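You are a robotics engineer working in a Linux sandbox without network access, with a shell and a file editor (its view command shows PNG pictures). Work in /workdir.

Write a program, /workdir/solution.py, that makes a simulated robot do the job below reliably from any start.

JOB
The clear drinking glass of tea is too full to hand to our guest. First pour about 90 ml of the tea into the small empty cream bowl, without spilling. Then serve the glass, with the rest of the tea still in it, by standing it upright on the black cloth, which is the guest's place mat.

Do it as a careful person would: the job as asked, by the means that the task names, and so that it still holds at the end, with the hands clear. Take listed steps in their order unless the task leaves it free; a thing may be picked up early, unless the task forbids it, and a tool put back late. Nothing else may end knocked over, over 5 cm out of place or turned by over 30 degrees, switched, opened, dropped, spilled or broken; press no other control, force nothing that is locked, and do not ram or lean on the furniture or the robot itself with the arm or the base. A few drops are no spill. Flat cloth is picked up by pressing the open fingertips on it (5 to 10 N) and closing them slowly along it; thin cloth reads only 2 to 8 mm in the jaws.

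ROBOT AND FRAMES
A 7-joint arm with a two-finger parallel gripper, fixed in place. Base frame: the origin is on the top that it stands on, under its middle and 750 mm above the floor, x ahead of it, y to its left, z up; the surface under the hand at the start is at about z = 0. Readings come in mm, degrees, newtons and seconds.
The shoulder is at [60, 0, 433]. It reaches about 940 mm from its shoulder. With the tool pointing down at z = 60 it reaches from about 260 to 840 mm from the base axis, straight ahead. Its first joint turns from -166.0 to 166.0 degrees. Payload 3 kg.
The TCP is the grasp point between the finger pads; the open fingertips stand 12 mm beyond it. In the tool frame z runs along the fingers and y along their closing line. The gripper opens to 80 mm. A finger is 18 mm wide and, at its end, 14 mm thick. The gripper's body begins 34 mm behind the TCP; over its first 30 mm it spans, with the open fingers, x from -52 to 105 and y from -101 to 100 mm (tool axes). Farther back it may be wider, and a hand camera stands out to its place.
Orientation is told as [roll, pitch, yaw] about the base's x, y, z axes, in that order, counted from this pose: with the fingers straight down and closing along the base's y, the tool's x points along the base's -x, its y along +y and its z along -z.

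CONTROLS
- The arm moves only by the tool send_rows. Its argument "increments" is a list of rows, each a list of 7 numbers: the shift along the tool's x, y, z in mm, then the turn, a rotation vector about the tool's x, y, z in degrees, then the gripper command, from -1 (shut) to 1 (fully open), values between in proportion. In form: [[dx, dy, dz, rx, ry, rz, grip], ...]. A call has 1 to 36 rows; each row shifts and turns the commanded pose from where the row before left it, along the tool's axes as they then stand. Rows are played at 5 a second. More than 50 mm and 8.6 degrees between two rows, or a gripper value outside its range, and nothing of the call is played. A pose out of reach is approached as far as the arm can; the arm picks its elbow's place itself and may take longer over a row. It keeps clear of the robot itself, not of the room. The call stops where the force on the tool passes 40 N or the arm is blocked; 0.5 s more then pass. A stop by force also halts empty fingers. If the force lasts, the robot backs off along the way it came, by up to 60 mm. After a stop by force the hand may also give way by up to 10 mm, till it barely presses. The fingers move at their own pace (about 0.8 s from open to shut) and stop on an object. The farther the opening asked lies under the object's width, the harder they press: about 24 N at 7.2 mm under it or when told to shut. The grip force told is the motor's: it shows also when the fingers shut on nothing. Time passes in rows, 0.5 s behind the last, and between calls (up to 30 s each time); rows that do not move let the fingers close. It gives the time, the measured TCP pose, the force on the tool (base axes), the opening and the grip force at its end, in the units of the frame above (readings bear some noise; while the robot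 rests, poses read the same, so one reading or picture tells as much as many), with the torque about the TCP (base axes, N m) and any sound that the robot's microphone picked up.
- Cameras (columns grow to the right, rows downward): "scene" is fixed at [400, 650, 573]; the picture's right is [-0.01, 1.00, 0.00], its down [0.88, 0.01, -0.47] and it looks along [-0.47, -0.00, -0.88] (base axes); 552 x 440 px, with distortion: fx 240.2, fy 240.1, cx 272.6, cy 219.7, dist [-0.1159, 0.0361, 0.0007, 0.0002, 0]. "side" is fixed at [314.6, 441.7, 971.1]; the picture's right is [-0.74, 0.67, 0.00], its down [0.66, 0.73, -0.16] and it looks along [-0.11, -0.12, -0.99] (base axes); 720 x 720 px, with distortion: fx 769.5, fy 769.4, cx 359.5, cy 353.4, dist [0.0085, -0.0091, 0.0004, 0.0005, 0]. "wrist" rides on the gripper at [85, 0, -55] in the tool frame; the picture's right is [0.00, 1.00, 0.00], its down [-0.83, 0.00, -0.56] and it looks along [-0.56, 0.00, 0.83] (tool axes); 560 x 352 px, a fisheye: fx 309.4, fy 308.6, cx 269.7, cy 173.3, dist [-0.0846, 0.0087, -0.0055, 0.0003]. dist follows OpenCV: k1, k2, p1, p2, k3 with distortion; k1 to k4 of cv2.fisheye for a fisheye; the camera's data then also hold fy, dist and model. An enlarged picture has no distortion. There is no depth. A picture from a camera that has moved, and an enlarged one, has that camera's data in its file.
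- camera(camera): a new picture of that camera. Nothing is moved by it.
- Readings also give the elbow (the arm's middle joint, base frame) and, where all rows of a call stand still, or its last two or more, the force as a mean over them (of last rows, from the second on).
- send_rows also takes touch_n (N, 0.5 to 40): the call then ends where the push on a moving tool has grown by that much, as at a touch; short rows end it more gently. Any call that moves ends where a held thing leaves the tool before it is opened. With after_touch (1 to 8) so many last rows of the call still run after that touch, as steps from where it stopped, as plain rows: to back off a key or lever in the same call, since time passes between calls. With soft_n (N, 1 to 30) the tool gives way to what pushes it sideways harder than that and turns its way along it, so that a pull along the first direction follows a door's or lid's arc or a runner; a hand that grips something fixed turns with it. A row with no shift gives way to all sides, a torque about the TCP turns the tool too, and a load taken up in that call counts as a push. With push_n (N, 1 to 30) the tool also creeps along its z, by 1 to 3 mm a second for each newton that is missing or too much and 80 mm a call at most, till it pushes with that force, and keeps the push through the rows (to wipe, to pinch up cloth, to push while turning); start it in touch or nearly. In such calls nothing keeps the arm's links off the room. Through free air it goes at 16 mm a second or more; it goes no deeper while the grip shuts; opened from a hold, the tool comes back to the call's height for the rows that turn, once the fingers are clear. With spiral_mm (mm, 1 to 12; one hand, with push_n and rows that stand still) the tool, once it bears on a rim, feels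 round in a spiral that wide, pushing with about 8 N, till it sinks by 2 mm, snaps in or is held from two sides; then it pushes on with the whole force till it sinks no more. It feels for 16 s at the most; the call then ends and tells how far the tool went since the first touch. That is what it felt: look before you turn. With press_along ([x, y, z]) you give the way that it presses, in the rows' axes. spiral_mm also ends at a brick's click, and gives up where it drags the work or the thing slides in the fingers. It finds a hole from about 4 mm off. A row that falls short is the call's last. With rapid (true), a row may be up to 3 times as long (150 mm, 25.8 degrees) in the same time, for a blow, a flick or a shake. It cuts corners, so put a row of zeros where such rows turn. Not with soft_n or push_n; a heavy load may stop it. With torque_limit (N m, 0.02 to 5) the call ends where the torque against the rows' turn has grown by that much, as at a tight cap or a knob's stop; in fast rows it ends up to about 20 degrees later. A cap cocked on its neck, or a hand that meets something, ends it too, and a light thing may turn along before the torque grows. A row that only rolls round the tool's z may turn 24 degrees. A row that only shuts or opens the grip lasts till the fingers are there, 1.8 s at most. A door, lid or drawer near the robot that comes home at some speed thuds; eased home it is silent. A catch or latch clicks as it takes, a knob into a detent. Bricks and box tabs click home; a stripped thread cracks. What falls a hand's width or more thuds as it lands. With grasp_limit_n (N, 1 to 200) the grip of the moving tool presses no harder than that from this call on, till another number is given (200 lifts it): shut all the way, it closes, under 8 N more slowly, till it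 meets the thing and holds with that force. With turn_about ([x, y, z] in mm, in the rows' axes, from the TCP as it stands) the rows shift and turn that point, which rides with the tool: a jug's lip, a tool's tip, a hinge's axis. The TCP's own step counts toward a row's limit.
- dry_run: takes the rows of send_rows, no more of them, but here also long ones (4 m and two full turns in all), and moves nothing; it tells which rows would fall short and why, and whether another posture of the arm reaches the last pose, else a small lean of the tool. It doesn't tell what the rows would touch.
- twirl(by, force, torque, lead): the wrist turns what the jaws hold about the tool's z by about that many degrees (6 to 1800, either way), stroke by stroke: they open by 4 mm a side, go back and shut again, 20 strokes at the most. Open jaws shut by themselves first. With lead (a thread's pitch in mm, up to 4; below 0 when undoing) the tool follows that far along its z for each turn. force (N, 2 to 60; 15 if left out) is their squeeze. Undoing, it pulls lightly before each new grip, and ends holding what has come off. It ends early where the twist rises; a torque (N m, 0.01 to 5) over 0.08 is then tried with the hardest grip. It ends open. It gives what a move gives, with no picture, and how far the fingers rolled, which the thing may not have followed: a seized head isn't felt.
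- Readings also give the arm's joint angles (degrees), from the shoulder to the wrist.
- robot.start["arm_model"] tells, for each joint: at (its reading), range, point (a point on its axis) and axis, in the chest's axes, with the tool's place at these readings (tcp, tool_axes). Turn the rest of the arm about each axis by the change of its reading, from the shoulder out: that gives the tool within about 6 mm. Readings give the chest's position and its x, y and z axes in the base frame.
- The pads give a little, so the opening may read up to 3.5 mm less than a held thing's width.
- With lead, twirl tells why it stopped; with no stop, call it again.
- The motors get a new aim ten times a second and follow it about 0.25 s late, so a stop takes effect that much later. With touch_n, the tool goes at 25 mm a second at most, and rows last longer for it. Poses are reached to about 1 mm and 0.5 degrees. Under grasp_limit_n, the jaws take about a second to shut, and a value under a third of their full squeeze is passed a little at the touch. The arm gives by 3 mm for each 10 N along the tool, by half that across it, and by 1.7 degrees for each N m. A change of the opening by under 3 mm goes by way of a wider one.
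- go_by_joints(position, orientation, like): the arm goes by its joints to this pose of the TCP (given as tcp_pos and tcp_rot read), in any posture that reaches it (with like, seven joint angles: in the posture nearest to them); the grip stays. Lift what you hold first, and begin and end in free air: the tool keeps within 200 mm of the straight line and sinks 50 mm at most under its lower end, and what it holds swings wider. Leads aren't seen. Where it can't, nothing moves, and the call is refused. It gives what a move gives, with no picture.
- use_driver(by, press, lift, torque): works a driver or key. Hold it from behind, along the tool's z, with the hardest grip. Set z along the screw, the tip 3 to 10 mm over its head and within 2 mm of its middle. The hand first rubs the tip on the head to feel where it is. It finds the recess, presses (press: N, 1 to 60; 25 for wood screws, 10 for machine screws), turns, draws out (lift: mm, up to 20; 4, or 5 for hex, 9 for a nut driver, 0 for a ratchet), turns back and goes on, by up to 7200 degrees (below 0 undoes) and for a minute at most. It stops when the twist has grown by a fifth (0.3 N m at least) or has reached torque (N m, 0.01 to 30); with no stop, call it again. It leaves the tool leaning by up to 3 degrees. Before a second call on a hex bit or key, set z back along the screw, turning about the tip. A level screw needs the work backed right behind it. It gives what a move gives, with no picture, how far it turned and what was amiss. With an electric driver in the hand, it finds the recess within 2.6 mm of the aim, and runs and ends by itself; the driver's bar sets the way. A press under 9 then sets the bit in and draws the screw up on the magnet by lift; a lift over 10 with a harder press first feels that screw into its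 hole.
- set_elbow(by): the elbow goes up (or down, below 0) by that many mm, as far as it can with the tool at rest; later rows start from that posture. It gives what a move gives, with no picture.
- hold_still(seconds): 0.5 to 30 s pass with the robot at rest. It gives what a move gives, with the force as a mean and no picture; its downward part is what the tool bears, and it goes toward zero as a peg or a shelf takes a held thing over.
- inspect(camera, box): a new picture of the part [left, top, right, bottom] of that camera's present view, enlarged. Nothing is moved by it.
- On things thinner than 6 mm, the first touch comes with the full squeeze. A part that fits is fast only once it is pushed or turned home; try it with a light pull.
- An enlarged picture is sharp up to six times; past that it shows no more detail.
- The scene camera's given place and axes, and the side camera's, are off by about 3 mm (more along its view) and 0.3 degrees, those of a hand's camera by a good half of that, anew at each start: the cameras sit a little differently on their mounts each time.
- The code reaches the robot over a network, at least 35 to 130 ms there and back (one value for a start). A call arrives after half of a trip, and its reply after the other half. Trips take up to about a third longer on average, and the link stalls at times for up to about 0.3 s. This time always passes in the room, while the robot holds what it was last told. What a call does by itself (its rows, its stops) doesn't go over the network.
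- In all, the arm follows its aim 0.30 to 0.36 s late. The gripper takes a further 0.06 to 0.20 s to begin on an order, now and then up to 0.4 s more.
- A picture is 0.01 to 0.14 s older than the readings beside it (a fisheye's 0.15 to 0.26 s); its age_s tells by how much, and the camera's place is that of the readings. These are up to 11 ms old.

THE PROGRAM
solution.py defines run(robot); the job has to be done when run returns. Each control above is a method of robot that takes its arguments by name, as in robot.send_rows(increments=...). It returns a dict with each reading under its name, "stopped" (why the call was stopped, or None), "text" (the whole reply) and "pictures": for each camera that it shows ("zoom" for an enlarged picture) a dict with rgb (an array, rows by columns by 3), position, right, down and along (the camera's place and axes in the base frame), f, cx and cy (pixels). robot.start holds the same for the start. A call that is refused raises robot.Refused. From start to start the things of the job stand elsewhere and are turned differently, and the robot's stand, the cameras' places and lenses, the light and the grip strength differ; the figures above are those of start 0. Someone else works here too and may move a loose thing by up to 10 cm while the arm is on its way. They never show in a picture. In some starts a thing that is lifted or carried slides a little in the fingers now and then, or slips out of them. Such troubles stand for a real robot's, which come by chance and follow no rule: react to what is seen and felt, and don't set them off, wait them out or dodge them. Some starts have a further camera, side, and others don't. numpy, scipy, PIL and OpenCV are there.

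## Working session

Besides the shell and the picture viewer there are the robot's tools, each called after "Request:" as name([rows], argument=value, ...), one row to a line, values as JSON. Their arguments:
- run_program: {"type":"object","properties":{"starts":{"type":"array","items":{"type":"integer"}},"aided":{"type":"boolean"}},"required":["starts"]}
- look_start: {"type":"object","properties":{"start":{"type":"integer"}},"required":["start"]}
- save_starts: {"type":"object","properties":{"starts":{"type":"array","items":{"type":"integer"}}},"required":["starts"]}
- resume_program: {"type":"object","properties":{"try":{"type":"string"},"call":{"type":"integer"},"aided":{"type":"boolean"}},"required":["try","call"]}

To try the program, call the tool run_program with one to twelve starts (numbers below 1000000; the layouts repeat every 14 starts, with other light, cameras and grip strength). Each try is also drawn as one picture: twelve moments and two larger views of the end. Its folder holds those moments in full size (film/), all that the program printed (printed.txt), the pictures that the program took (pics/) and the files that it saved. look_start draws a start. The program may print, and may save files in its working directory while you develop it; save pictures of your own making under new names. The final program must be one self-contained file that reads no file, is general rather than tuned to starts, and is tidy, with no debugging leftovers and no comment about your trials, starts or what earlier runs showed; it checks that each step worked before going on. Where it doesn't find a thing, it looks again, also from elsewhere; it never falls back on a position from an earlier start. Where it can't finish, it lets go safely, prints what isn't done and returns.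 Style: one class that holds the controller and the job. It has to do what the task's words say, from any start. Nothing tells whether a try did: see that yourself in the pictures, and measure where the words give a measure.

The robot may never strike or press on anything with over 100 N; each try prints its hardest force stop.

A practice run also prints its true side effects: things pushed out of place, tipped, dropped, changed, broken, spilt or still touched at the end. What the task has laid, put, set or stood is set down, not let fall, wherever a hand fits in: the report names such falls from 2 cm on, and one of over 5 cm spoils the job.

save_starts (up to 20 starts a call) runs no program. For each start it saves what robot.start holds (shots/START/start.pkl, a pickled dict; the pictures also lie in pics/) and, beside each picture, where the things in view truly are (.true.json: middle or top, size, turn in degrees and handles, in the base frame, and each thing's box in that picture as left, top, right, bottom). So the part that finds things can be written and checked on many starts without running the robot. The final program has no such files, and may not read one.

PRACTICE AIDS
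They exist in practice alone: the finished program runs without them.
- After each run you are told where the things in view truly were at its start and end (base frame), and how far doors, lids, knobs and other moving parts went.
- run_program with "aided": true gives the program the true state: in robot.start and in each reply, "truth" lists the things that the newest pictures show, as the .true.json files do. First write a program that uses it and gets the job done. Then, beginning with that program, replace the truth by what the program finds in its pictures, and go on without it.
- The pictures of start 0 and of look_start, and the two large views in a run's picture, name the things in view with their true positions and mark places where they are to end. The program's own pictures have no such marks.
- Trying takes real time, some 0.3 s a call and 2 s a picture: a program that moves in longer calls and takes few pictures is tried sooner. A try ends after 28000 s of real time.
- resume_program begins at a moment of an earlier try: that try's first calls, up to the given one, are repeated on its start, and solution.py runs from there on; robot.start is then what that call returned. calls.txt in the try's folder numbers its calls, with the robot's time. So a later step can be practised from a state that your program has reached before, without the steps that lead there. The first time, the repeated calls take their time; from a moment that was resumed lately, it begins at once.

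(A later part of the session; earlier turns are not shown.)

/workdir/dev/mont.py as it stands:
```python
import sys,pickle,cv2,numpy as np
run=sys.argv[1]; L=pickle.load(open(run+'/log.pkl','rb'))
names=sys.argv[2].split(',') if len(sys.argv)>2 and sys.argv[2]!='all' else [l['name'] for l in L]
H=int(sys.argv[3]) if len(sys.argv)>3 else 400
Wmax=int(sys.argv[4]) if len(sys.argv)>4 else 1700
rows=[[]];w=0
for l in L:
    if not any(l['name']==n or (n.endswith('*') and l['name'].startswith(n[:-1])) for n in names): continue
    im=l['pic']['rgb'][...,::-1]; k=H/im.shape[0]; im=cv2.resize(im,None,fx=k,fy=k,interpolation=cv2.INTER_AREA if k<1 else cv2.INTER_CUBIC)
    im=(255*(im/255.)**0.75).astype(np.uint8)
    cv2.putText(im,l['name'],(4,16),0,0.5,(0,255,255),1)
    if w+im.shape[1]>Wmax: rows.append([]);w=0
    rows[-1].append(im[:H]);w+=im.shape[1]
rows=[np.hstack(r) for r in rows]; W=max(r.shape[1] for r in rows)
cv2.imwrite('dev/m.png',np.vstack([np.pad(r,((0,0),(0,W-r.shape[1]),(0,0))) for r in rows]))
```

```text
[46 280s] P3 send_7 t65.0  [366.0, 304.0, 136.9] q [16, 25, 14, 151, 133, 54, 0] F [0.1, -0.7, -4.7] w 76.3 41.6 
serve plan 0.6339358164744393 40.0 [ 80.    540.088]
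[47 317s] P3 send_19 t70.7  [84.0, 535.1, 132.3] q [38, 51, 28, 129, 109, 68, -3] F [-0.3, -0.3, -4.5] w 76.3 41.7 
    C1 glass [80.0, 541.0, 120.0] 0 in tool [-12.3   0.4   7.2] bowl [395. 416.  23.]
[51 328s] C1 send_6 t73.1  [83.3, 534.9, 77.4] q [40, 60, 25, 122, 106, 69, -6] F [-0.4, -0.8, -4.3] w 76.3 41.0 
[52 335s] C1 send_15 t76.2 stopped in row 13: the force on the tool changed by as much  [84.1, 535.0, 59.6] q [40, 63, 24, 120, 106, 69, -6] F [-0.2, 0.3, -3.2] w 76.3 42.0 
[53 338s] C1 hold_ t77.9  [84.1, 535.1, 59.7] q [40, 63, 24, 120, 106, 69, -6] F [0.22, -0.1, -4.02] w 76.3 42.1 
load 4.02
    C2 glass [80.0, 541.0, 47.0] 0 in tool [-12.7   0.4   7.3] bowl [395. 416.  23.]
[55 344s] C2 send_1 t79.6  [84.9, 535.4, 59.3] q [40, 63, 24, 119, 105, 69, -6] F [-0.2, -1.4, -0.5] w 80.0 0.1 
    C3 glass [80.0, 541.0, 47.0] 0 in tool [-12.3  -0.4   7.5] bowl [395. 416.  23.]
[57 355s] C3 send_10 t82.7  [113.3, 496.8, 59.5] q [36, 62, 21, 123, 100, 72, -6] F [0.1, -0.2, -1.8] w 80.0 0.0 
    C4 glass [80.0, 541.0, 47.0] 0 in tool [-12.7   1.1  55.3] bowl [395. 416.  23.]
[59 360s] C4 send_11 t85.8  [113.5, 496.2, 259.4] q [28, 26, 33, 144, 108, 73, 9] F [0.4, 0.0, 0.0] w 80.0 0.1 
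    C5 glass [80.0, 541.0, 47.0] 0 in tool [-212.6    1.    55.2] bowl [395. 416.  23.]

start 108: the program ran to its end; ended at 85 s after 63 calls; force stops 0; side effects: none; picture: runs/012_start108/film.png
truly, at the start (base frame, mm): brush water glass middle [206.0, 750.0, 46.0], turned 118.0 degrees; brush bowl middle [378.0, 474.0, 23.0], turned 133.0 degrees; work cloth middle [51.0, 500.0, 1.0]; pen case lid middle [-81.0, 500.0, 22.0], turned to -0.0 degrees (shut 0.0, open 115.0); wide cloud washi tape middle [-229.0, 565.0, 79.0], turned 63.0 degrees; wide garden washi tape middle [-258.0, 542.0, 88.0], turned 25.0 degrees; pen case middle [-81.0, 500.0, 7.0], turned 45.0 degrees; wash washi tape middle [-250.0, 446.0, 73.0], turned -123.0 degrees; narrow dotted washi tape middle [-241.0, 454.0, 63.0], turned 76.0 degrees; wide moss washi tape middle [-239.0, 525.0, 59.0], turned 40.0 degrees; blossom washi tape middle [-270.0, 450.0, 83.0], turned 53.0 degrees; wide leaf washi tape middle [-246.0, 481.0, 57.0], turned 55.0 degrees; eraser middle [-148.0, 543.0, 7.0], turned 63.0 degrees; glitter washi tape middle [-261.0, 431.0, 69.0], turned -23.0 degrees; narrow plain washi tape middle [-244.0, 498.0, 48.0], turned 2.0 degrees; mini glue bottle middle [-173.0, 503.0, 11.0], turned -21.0 degrees
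truly, at the end (base frame, mm): brush water glass middle [61.0, 480.0, 47.0], turned 173.0 degrees; brush bowl middle [378.0, 474.0, 23.0], turned 133.0 degrees; work cloth middle [51.0, 500.0, 1.0]; pen case lid middle [-81.0, 500.0, 22.0], turned to -0.0 degrees (shut 0.0, open 115.0); pen case middle [-81.0, 500.0, 7.0], turned 45.0 degrees; eraser middle [-148.0, 543.0, 7.0], turned 63.0 degrees; mini glue bottle middle [-173.0, 503.0, 11.0], turned -21.0 degrees; mini memo pad middle [-166.0, 559.0, 6.0], turned 63.0 degrees; rosy sticker pack middle [-196.0, 353.0, 39.0], turned 0.0 degrees; memo block middle [-188.0, 483.0, 3.0], turned -29.0 degrees; memo flag pack middle [-189.0, 435.0, 1.0], turned -26.0 degrees; landscape sticker pack middle [-203.0, 351.0, 38.0], turned 0.0 degrees; pebble sticker pack middle [-198.0, 335.0, 33.0], turned 0.0 degrees; wide cloud washi tape middle [-229.0, 565.0, 79.0], turned 63.0 degrees; narrow dotted washi tape middle [-241.0, 454.0, 63.0], turned 76.0 degrees; open-fronted desk box middle [-164.0, 640.0, 32.0], turned 44.0 degrees
truly, parts that move: pen case lid turns from 0 (shut) to 115 (open) degrees: -0 at the start, -0 to -0 on the way, -0 at the end; resin lamp switch slides from 0 (shut) to 12 (open) mm: 0 at the start, 0 to 0 on the way, 0 at the end; resin lamp drawer slides from 0 (shut) to 105 (open) mm: 0 at the start, 0 to 0 on the way, 0 at the end
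50.0, 46.0] 0 in tool [-13.7  -0.6   5.7] bowl [378. 474.  23.]
[26 128s] S6 send_1 t37.4  [206.8, 744.6, 59.4] q [51, 76, 26, 83, 141, 57, -7] F [-0.29, 0.06, 0.22] w 75.7 29.1 
    S7 glass [206.0, 750.0, 46.0] 0 in tool [-13.4  -0.5   5.4] bowl [378. 474.  23.]
[28 136s] S7 send_11 t40.5  [207.0, 744.2, 132.8] q [49, 65, 29, 93, 144, 55, -8] F [0.0, 0.1, -4.1] w 75.7 28.7 
[29 148s] S7 hold_ t51.1  [207.0, 744.3, 132.9] q [49, 65, 29, 93, 144, 55, -8] F [0.05, -0.06, -4.59] w 75.7 28.7 
load 4.59
    S8 glass [206.0, 750.0, 120.0] 0 in tool [-12.9  -0.7   5.8] bowl [378. 474.  23.]
pour plan 0.08974425843788293 19.999999999999993
[34 194s] inhand send_21 t58.3  [350.9, 362.8, 135.6] q [20, 28, 20, 146, 142, 52, -3] F [0.2, -0.2, -4.4] w 75.7 28.6 
    P2 glass [350.0, 362.0, 121.0] 28 in tool [-13.4  -0.7   5.9] bowl [378. 474.  23.]
[41 243s] P2 send_7 t61.4  [361.9, 407.6, 105.9] q [23, 36, 20, 137, 145, 49, -6] F [0.9, -1.0, -4.3] w 75.7 28.8 
    P3 glass [361.0, 406.0, 91.0] 28 in tool [-14.   -0.5   5.3] bowl [378. 474.  23.]
[46 283s] P3 send_7 t64.1  [351.3, 362.9, 135.7] q [19, 28, 20, 146, 142, 51, -3] F [0.0, 0.8, -4.5] w 75.7 28.7 
serve plan 0.3864041813073132 60.0 [ 59.9   479.788]
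[47 311s] P3 send_20 t70.0  [65.6, 476.5, 131.3] q [37, 51, 25, 128, 82, 71, 6] F [-0.8, -0.5, -5.0] w 75.7 28.9 
    C1 glass [61.0, 479.0, 118.0] 0 in tool [-13.3  -0.2   5.3] bowl [378. 474.  23.]
[51 321s] C1 send_6 t72.4  [65.9, 476.5, 75.9] q [38, 60, 23, 121, 79, 70, 4] F [0.0, -0.7, -3.8] w 75.7 28.4 
[52 328s] C1 send_15 t75.3 stopped in row 11: the force on the tool changed by as much  [65.5, 477.3, 60.4] q [39, 63, 22, 119, 79, 70, 3] F [-0.7, 0.3, -2.4] w 75.7 29.0 
[53 331s] C1 hold_ t77.0  [65.5, 477.3, 60.5] q [39, 63, 22, 119, 79, 70, 3] F [0.31, -0.1, -4.03] w 75.7 28.2 
load 4.03
    C2 glass [61.0, 480.0, 47.0] 0 in tool [-13.5   0.    5.3] bowl [378. 474.  23.]
[55 336s] C2 send_1 t78.7  [65.5, 477.3, 60.4] q [39, 63, 22, 119, 79, 70, 3] F [1.5, -0.2, 0.1] w 80.0 0.0 
    C3 glass [61.0, 480.0, 47.0] 0 in tool [-13.4   0.    5.3] bowl [378. 474.  23.]
[57 346s] C3 send_10 t81.6  [108.4, 451.5, 60.4] q [35, 61, 19, 120, 74, 74, 4] F [0.5, 0.4, 0.4] w 80.0 0.0 
    C4 glass [61.0, 480.0, 47.0] 0 in tool [-13.2   0.9  55.3] bowl [378. 474.  23.]
[59 351s] C4 send_10 t84.5  [108.4, 452.4, 260.0] q [29, 27, 28, 140, 80, 80, 18] F [-0.1, -0.2, -0.5] w 80.0 0.1 
    C5 glass [61.0, 480.0, 47.0] 0 in tool [-213.    -0.    54.7] bowl [378. 474.  23.]

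start 109: the program ran to its end; ended at 83 s after 63 calls; force stops 0; side effects: none; picture: runs/012_start109/film.png
truly, at the start (base frame, mm): brush water glass middle [359.0, 751.0, 46.0], turned -159.0 degrees; brush bowl middle [377.0, 392.0, 23.0], turned 133.0 degrees; work cloth middle [51.0, 500.0, 1.0]
truly, at the end (base frame, mm): brush water glass middle [59.0, 500.0, 47.0], turned -126.0 degrees; brush bowl middle [377.0, 392.0, 23.0], turned 133.0 degrees; work cloth middle [51.0, 500.0, 1.0]; pen case lid middle [-81.0, 500.0, 22.0], turned to -0.0 degrees (shut 0.0, open 115.0); pen case middle [-81.0, 500.0, 7.0], turned 45.0 degrees; eraser middle [-148.0, 543.0, 7.0], turned 63.0 degrees; mini glue bottle middle [-173.0, 503.0, 11.0], turned -21.0 degrees; mini memo pad middle [-166.0, 559.0, 6.0], turned 63.0 degrees; rosy sticker pack middle [-196.0, 353.0, 39.0], turned 0.0 degrees; memo block middle [-188.0, 483.0, 3.0], turned -29.0 degrees; wide cloud washi tape middle [-229.0, 565.0, 79.0], turned 63.0 degrees; open-fronted desk box middle [-164.0, 640.0, 32.0], turned 44.0 degrees; memo flag pack middle [-189.0, 435.0, 1.0], turned -26.0 degrees; landscape sticker pack middle [-203.0, 351.0, 38.0], turned 0.0 degrees; narrow dotted washi tape middle [-241.0, 454.0, 63.0], turned 76.0 degrees; pebble sticker pack middle [-198.0, 335.0, 33.0], turned 0.0 degrees
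truly, parts that move: resin lamp switch slides from 0 (shut) to 12 (open) mm: 0 at the start, 0 to 0 on the way, 0 at the end; resin lamp drawer slides from 0 (shut) to 105 (open) mm: 0 at the start, 0 to 0 on the way, 0 at the end; pen case lid turns from 0 (shut) to 115 (open) degrees: -0 at the start, -0 to -0 on the way, -0 at the end
 751.0, 46.0] 0 in tool [-13.    1.1   6.7] bowl [377. 392.  23.]
[26 102s] S6 send_1 t33.9  [360.1, 744.4, 59.1] q [51, 84, 14, 58, 112, 60, 28] F [0.66, -0.2, 0.15] w 76.6 37.0 
    S7 glass [358.0, 751.0, 46.0] 0 in tool [-13.1   0.1   6.9] bowl [377. 392.  23.]
[28 108s] S7 send_11 t37.0  [360.8, 745.0, 132.0] q [48, 72, 16, 71, 112, 58, 27] F [-0.1, 1.0, -4.5] w 76.6 36.9 
[29 123s] S7 hold_ t47.6  [360.7, 745.1, 132.0] q [48, 72, 16, 71, 112, 58, 27] F [-0.04, -0.06, -4.5] w 76.6 36.2 
load 4.5
    S8 glass [359.0, 752.0, 119.0] 0 in tool [-13.    0.6   7.1] bowl [377. 392.  23.]
pour plan 0.05214463483564655 24.999999999999993
[34 167s] inhand send_24 t55.7  [348.3, 280.1, 136.6] q [22, 23, 6, 156, 132, 59, 0] F [-0.6, -0.2, -4.0] w 76.6 36.7 
    P2 glass [349.0, 280.0, 121.0] 28 in tool [-13.7   0.8   7.4] bowl [377. 392.  23.]
[41 212s] P2 send_7 t59.0  [359.1, 323.9, 105.9] q [25, 31, 9, 147, 137, 58, -2] F [-0.4, 0.0, -4.4] w 76.6 36.8 
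    P3 glass [359.0, 324.0, 91.0] 28 in tool [-13.1  -0.1   7.1] bowl [377. 392.  23.]
[46 251s] P3 send_7 t61.8  [348.2, 279.2, 135.9] q [22, 23, 7, 156, 132, 59, 0] F [-0.7, 0.3, -4.5] w 76.6 37.2 
serve plan 0.3215909869954361 50.0 [ 60.1   499.988]
[47 295s] P3 send_19 t67.4  [64.3, 495.3, 133.6] q [42, 49, 22, 130, 96, 74, 2] F [0.3, 0.5, -4.8] w 76.6 37.1 
    C1 glass [59.0, 500.0, 120.0] 0 in tool [-13.6   0.2   7. ] bowl [377. 392.  23.]
[51 310s] C1 send_6 t69.9  [64.2, 495.3, 78.2] q [44, 58, 19, 124, 95, 74, -1] F [0.2, -0.4, -4.6] w 76.6 36.7 
[52 321s] C1 send_15 t73.0 stopped in row 12: the force on the tool changed by as much  [64.8, 495.3, 60.4] q [44, 61, 18, 121, 94, 74, -2] F [0.1, -0.2, -4.1] w 76.6 36.8 
[53 325s] C1 hold_ t74.6  [64.8, 495.3, 60.5] q [44, 61, 18, 121, 94, 74, -2] F [-0.07, 0.02, -4.21] w 76.6 36.9 
load 4.21
    C2 glass [59.0, 500.0, 47.0] 0 in tool [-13.5  -0.1   7.4] bowl [377. 392.  23.]
[55 334s] C2 send_1 t76.4  [63.7, 495.3, 60.1] q [45, 61, 18, 121, 94, 74, -2] F [0.4, -0.1, 0.1] w 80.1 0.0 
    C3 glass [59.0, 500.0, 47.0] 0 in tool [-13.1   0.5   6.6] bowl [377. 392.  23.]
[57 357s] C3 send_10 t79.3  [101.7, 464.6, 59.9] q [41, 60, 15, 123, 89, 77, -2] F [0.1, -1.6, 0.1] w 80.1 0.0 
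    C4 glass [59.0, 500.0, 47.0] 0 in tool [-12.9  -0.2  55.5] bowl [377. 392.  23.]
[59 364s] C4 send_10 t82.2  [101.6, 464.7, 259.0] q [36, 24, 23, 144, 95, 80, 13] F [0.0, 0.0, 0.2] w 80.1 0.0 
    C5 glass [59.0, 500.0, 47.0] 0 in tool [-212.    -0.9   55.5] bowl [377. 392.  23.]

start 110: the program ran to its end; ended at 82 s after 63 calls; force stops 0; side effects: none; picture: runs/012_start110/film.png
truly, at the start (base frame, mm): brush water glass middle [318.0, 827.0, 46.0], turned -71.0 degrees; brush bowl middle [374.0, 373.0, 23.0], turned 164.0 degrees; work cloth middle [51.0, 500.0, 1.0]; wash washi tape middle [-250.0, 446.0, 73.0], turned -123.0 degrees; blossom washi tape middle [-270.0, 450.0, 83.0], turned 53.0 degrees; narrow dotted washi tape middle [-241.0, 454.0, 63.0], turned 76.0 degrees; rosy sticker pack middle [-196.0, 353.0, 39.0], turned 0.0 degrees; glitter washi tape middle [-261.0, 431.0, 69.0], turned -23.0 degrees; landscape sticker pack middle [-203.0, 351.0, 38.0], turned 0.0 degrees; pebble sticker pack middle [-198.0, 335.0, 33.0], turned 0.0 degrees; vine sticker pack middle [-224.0, 370.0, 35.0], turned 0.0 degrees; wide leaf washi tape middle [-246.0, 481.0, 57.0], turned 55.0 degrees; wide garden washi tape middle [-258.0, 542.0, 88.0], turned 25.0 degrees; bunny sticker book middle [-215.0, 357.0, 29.0], turned 0.0 degrees; dot sticker pack middle [-238.0, 371.0, 37.0], turned 0.0 degrees; pen case lid middle [-81.0, 500.0, 22.0], turned to -0.0 degrees (shut 0.0, open 115.0)
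truly, at the end (base frame, mm): brush water glass middle [61.0, 480.0, 47.0], turned -19.0 degrees; brush bowl middle [374.0, 373.0, 23.0], turned 164.0 degrees; work cloth middle [51.0, 500.0, 1.0]; pen case lid middle [-81.0, 500.0, 22.0], turned to -0.0 degrees (shut 0.0, open 115.0); pen case middle [-81.0, 500.0, 7.0], turned 45.0 degrees; eraser middle [-148.0, 543.0, 7.0], turned 63.0 degrees; mini glue bottle middle [-173.0, 503.0, 11.0], turned -21.0 degrees; rosy sticker pack middle [-196.0, 353.0, 39.0], turned 0.0 degrees; mini memo pad middle [-166.0, 559.0, 6.0], turned 63.0 degrees; landscape sticker pack middle [-203.0, 351.0, 38.0], turned 0.0 degrees; memo block middle [-188.0, 483.0, 3.0], turned -29.0 degrees; memo flag pack middle [-189.0, 435.0, 1.0], turned -26.0 degrees; pebble sticker pack middle [-198.0, 335.0, 33.0], turned 0.0 degrees; narrow dotted washi tape middle [-241.0, 454.0, 63.0], turned 76.0 degrees; wide cloud washi tape middle [-229.0, 565.0, 79.0], turned 63.0 degrees; wash washi tape middle [-250.0, 446.0, 73.0], turned -123.0 degrees
truly, parts that move: pen case lid turns from 0 (shut) to 115 (open) degrees: -0 at the start, -0 to -0 on the way, -0 at the end; resin lamp switch slides from 0 (shut) to 12 (open) mm: 0 at the start, 0 to 0 on the way, 0 at the end; resin lamp drawer slides from 0 (shut) to 105 (open) mm: 0 at the start, 0 to 0 on the way, 0 at the end
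0, 827.0, 46.0] 0 in tool [-13.1  -0.1   7.2] bowl [374. 373.  23.]
[26 90s] S6 send_1 t34.4  [317.9, 819.9, 59.2] q [65, 93, 12, 39, 144, 42, 15] F [-0.12, 0.06, 0.16] w 76.3 29.4 
    S7 glass [318.0, 827.0, 46.0] 0 in tool [-13.2  -0.2   7.1] bowl [374. 373.  23.]
[28 97s] S7 send_11 t37.5  [318.0, 820.6, 132.6] q [62, 76, 13, 59, 147, 45, 11] F [0.1, 0.1, -4.0] w 76.3 28.5 
[29 110s] S7 hold_ t48.1  [317.9, 820.5, 132.4] q [62, 77, 13, 59, 147, 45, 11] F [0.09, -0.02, -4.46] w 76.3 29.0 
load 4.46
    S8 glass [318.0, 828.0, 119.0] 0 in tool [-13.4  -0.2   7.5] bowl [374. 373.  23.]
pour plan 0.05294928382591788 25.000000000000007
[34 163s] inhand send_29 t56.7  [345.7, 261.9, 135.7] q [30, 22, -2, 158, 132, 63, 0] F [0.0, 0.2, -4.5] w 76.3 29.1 
    P2 glass [346.0, 262.0, 121.0] 28 in tool [-12.9   0.2   7.1] bowl [374. 373.  23.]
[41 205s] P2 send_7 t59.5  [357.4, 305.5, 104.8] q [34, 30, -1, 150, 138, 62, 0] F [0.6, 0.3, -4.5] w 76.3 29.1 
    P3 glass [358.0, 306.0, 90.0] 28 in tool [-12.8   0.4   7.5] bowl [374. 373.  23.]
[46 243s] P3 send_7 t62.2  [345.3, 261.5, 135.5] q [30, 22, -3, 158, 132, 63, 1] F [0.3, 0.2, -4.4] w 76.3 29.3 
serve plan 0.6481483590430874 50.0 [ 60.1   480.088]
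[47 284s] P3 send_19 t67.8  [65.5, 475.5, 131.8] q [49, 46, 14, 133, 99, 80, 1] F [0.3, -0.1, -4.5] w 76.3 29.4 
    C1 glass [60.0, 480.0, 119.0] 0 in tool [-12.8  -0.1   7.2] bowl [374. 373.  23.]
[51 297s] C1 send_6 t70.0  [66.4, 475.2, 76.5] q [50, 56, 12, 126, 98, 80, -2] F [-0.1, 0.2, -3.8] w 76.3 29.2 
[52 309s] C1 send_15 t72.9 stopped in row 11: the force on the tool changed by as much  [66.5, 475.2, 60.5] q [50, 58, 12, 124, 97, 80, -3] F [-0.3, -0.1, -4.2] w 76.3 28.8 
[53 312s] C1 hold_ t74.5  [66.5, 475.2, 60.6] q [50, 58, 12, 124, 97, 80, -3] F [0.25, 0.2, -3.97] w 76.3 28.4 
load 3.97
    C2 glass [61.0, 480.0, 47.0] 0 in tool [-13.6   0.2   7.4] bowl [374. 373.  23.]
[55 321s] C2 send_1 t76.2  [66.5, 475.2, 60.4] q [50, 59, 12, 124, 97, 80, -3] F [-0.2, -0.4, -0.4] w 80.2 0.0 
    C3 glass [61.0, 480.0, 47.0] 0 in tool [-13.4   0.1   7.3] bowl [374. 373.  23.]
[57 337s] C3 send_9 t78.8  [101.5, 444.4, 61.0] q [47, 58, 9, 126, 92, 83, -3] F [0.5, -0.4, -0.8] w 80.2 0.0 
    C4 glass [61.0, 480.0, 47.0] 0 in tool [-14.1   1.2  53.9] bowl [374. 373.  23.]
[59 344s] C4 send_10 t81.7  [101.4, 443.7, 260.2] q [43, 21, 14, 147, 95, 84, 12] F [0.0, 0.2, 0.5] w 80.2 0.0 
    C5 glass [61.0, 480.0, 47.0] 0 in tool [-213.3    1.1   53.9] bowl [374. 373.  23.]

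start 111: the program ran to its end; ended at 75 s after 57 calls; force stops 0; side effects: spilled 10 ml or g; brush bowl was pushed out of place; something was spilt; picture: runs/012_start111/film.png
truly, at the start (base frame, mm): brush water glass middle [825.0, -412.0, 46.0], turned -78.0 degrees; brush bowl middle [448.0, -491.0, 23.0], turned 146.0 degrees; work cloth middle [500.0, -121.0, 1.0]
truly, at the end (base frame, mm): brush water glass middle [561.0, -130.0, 54.0], turned -102.0 degrees; brush bowl middle [559.0, -131.0, 23.0], turned 118.0 degrees; work cloth middle [514.0, -75.0, 11.0]; pen case lid middle [503.0, 15.0, 22.0], turned to -0.0 degrees (shut 0.0, open 115.0); pen case middle [503.0, 15.0, 7.0], turned -42.0 degrees; eraser middle [543.0, 78.0, 7.0], turned -27.0 degrees; mini glue bottle middle [503.0, 103.0, 11.0], turned -111.0 degrees; mini memo pad middle [559.0, 95.0, 6.0], turned -27.0 degrees; rosy sticker pack middle [353.0, 125.0, 39.0], turned -90.0 degrees; wide cloud washi tape middle [565.0, 159.0, 79.0], turned -27.0 degrees; memo block middle [483.0, 118.0, 3.0], turned -119.0 degrees; memo flag pack middle [435.0, 118.0, 1.0], turned -116.0 degrees; open-fronted desk box middle [640.0, 93.0, 32.0], turned -46.0 degrees; narrow dotted washi tape middle [454.0, 170.0, 63.0], turned -14.0 degrees; landscape sticker pack middle [351.0, 133.0, 38.0], turned -90.0 degrees; wash washi tape middle [446.0, 180.0, 73.0], turned 147.0 degrees
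truly, parts that move: resin lamp switch slides from 0 (shut) to 12 (open) mm: 0 at the start, 0 to 0 on the way, 0 at the end; resin lamp drawer slides from 0 (shut) to 105 (open) mm: 0 at the start, 0 to 0 on the way, 0 at the end; pen case lid turns from 0 (shut) to 115 (open) degrees: -0 at the start, -0 to -0 on the way, -0 at the end
 7.9] bowl [ 448. -491.   23.]
[28 124s] S7 send_11 t36.6  [818.6, -410.4, 131.7] q [-38, 77, 12, 58, 148, 44, 11] F [0.2, -0.2, -3.6] w 79.8 38.7 
[29 137s] S7 hold_ t47.2  [818.6, -410.3, 131.6] q [-38, 77, 12, 58, 148, 44, 11] F [0.04, -0.01, -4.5] w 79.8 38.9 
load 4.5
    S8 glass [826.0, -413.0, 85.0] 1 in tool [-46.6   1.    7.8] bowl [ 448. -491.   23.]
pour plan 0.24594468154599364 50.0
[34 196s] inhand send_26 t55.2  [333.3, -488.6, 136.3] q [-64, 38, -10, 123, 99, 63, 24] F [0.4, -0.4, -4.4] w 79.8 39.0 
   MOVED brush bowl [448.0, -491.0, 23.0] [385.0, -494.0, 23.0]
    P2 glass [362.0, -491.0, 90.0] 29 in tool [-27.4   1.5  47.1] bowl [ 385. -494.   23.]
serve plan 0.15644345468903065 30.0 [ 520.2   -139.976]
[41 330s] P2 send_21 t61.7  [513.0, -142.6, 132.3] q [-54, 44, 13, 142, 123, 85, -9] F [0.2, -1.9, -1.9] w 79.8 38.6 
   MOVED brush bowl [385.0, -494.0, 23.0] [544.0, -143.0, 23.0]
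   MOVED work cloth [500.0, -121.0, 1.0] [509.0, -81.0, 11.0]
    C1 glass [538.0, -138.0, 88.0] 22 in tool [-44.2   1.2  25.6] bowl [ 544. -143.   24.]
[45 376s] C1 send_6 t64.4 stopped in row 6: the held thing left the tool; the commande [512.4, -142.3, 76.8] q [-52, 54, 11, 135, 121, 87, -12] F [-0.6, 0.1, 0.0] w 0.1 30.2 
   MOVED brush bowl [544.0, -143.0, 24.0] [559.0, -131.0, 23.0]
   MOVED work cloth [509.0, -81.0, 11.0] [514.0, -75.0, 11.0]
   MOVED pen case lid [500.0, 11.0, 22.0] [503.0, 15.0, 22.0]
   MOVED pen case [500.0, 11.0, 7.0] [503.0, 15.0, 7.0]
[46 384s] C1 send_15 t66.0 stopped in row 5: the force on the tool changed by as much a [512.5, -142.4, 75.0] q [-52, 55, 10, 134, 121, 87, -12] F [-0.6, -0.5, -0.4] w 0.1 30.3 
[47 387s] C1 hold_ t67.5  [512.6, -142.5, 75.1] q [-52, 55, 10, 135, 121, 87, -12] F [0.16, -0.05, 0.06] w 0.1 30.8 
load -0.06
    C2 glass [562.0, -131.0, 54.0] 0 in tool [-21.    0.3  50.8] bowl [ 559. -131.   23.]
[49 395s] C2 send_1 t69.1  [512.6, -142.4, 75.2] q [-52, 55, 11, 134, 121, 87, -12] F [0.6, -0.2, 0.5] w 80.1 0.1 
    C3 glass [561.0, -130.0, 54.0] 0 in tool [-21.1  -0.8  50. ] bowl [ 559. -131.   23.]
[51 399s] C3 send_9 t71.7  [466.6, -152.5, 74.9] q [-55, 54, 7, 138, 116, 90, -13] F [0.2, 0.0, -0.9] w 80.1 0.1 
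    C4 glass [561.0, -130.0, 54.0] 0 in tool [-20.6  -0.8  97.1] bowl [ 559. -131.   23.]
[53 404s] C4 send_10 t74.5  [466.4, -153.1, 260.6] q [-57, 14, 13, 160, 122, 84, 4] F [-0.3, 0.2, -0.6] w 80.1 0.0 
    C5 glass [561.0, -130.0, 54.0] 0 in tool [-206.3   -0.4   98.1] bowl [ 559. -131.   23.]
```

```bash
cd /workdir; grep -n "S[678]" runs/012_start111/printed.txt | cut -c1-170; grep -l MOVED runs/012*/printed.txt; grep -c "^plan" runs/012*/printed.txt | tr '\n' ' '; python3 dev/mont.py runs/012_start111 S7_wrist,S8_wrist,inhand_zoom,fingers_zoom 352 1700
```

```text
13:    S6 glass [825.0, -412.0, 46.0] 0 in tool [-12.8   0.9   6.9] bowl [ 448. -491.   23.]
14:[26 114s] S6 send_1 t33.7  [818.3, -410.4, 59.2] q [-34, 95, 8, 35, 146, 42, 17] F [0.18, -0.07, 0.53] w 77.1 38.9 
15:    S7 glass [826.0, -412.0, 46.0] 0 in tool [-13.2  -0.2   7.9] bowl [ 448. -491.   23.]
16:[28 124s] S7 send_11 t36.6  [818.6, -410.4, 131.7] q [-38, 77, 12, 58, 148, 44, 11] F [0.2, -0.2, -3.6] w 79.8 38.7 
17:[29 137s] S7 hold_ t47.2  [818.6, -410.3, 131.6] q [-38, 77, 12, 58, 148, 44, 11] F [0.04, -0.01, -4.5] w 79.8 38.9 
19:    S8 glass [826.0, -413.0, 85.0] 1 in tool [-46.6   1.    7.8] bowl [ 448. -491.   23.]
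runs/012_start101/printed.txt
runs/012_start102/printed.txt
runs/012_start111/printed.txt
runs/012_start101/printed.txt:1 runs/012_start102/printed.txt:1 runs/012_start103/printed.txt:1 runs/012_start104/printed.txt:1 runs/012_start105/printed.txt:1 runs/012_start106/printed.txt:1 runs/012_start107/printed.txt:1 runs/012_start108/printed.txt:1 runs/012_start109/printed.txt:1 runs/012_start110/printed.txt:1 runs/012_start111/printed.txt:1 runs/012_start99/printed.txt:1 
```

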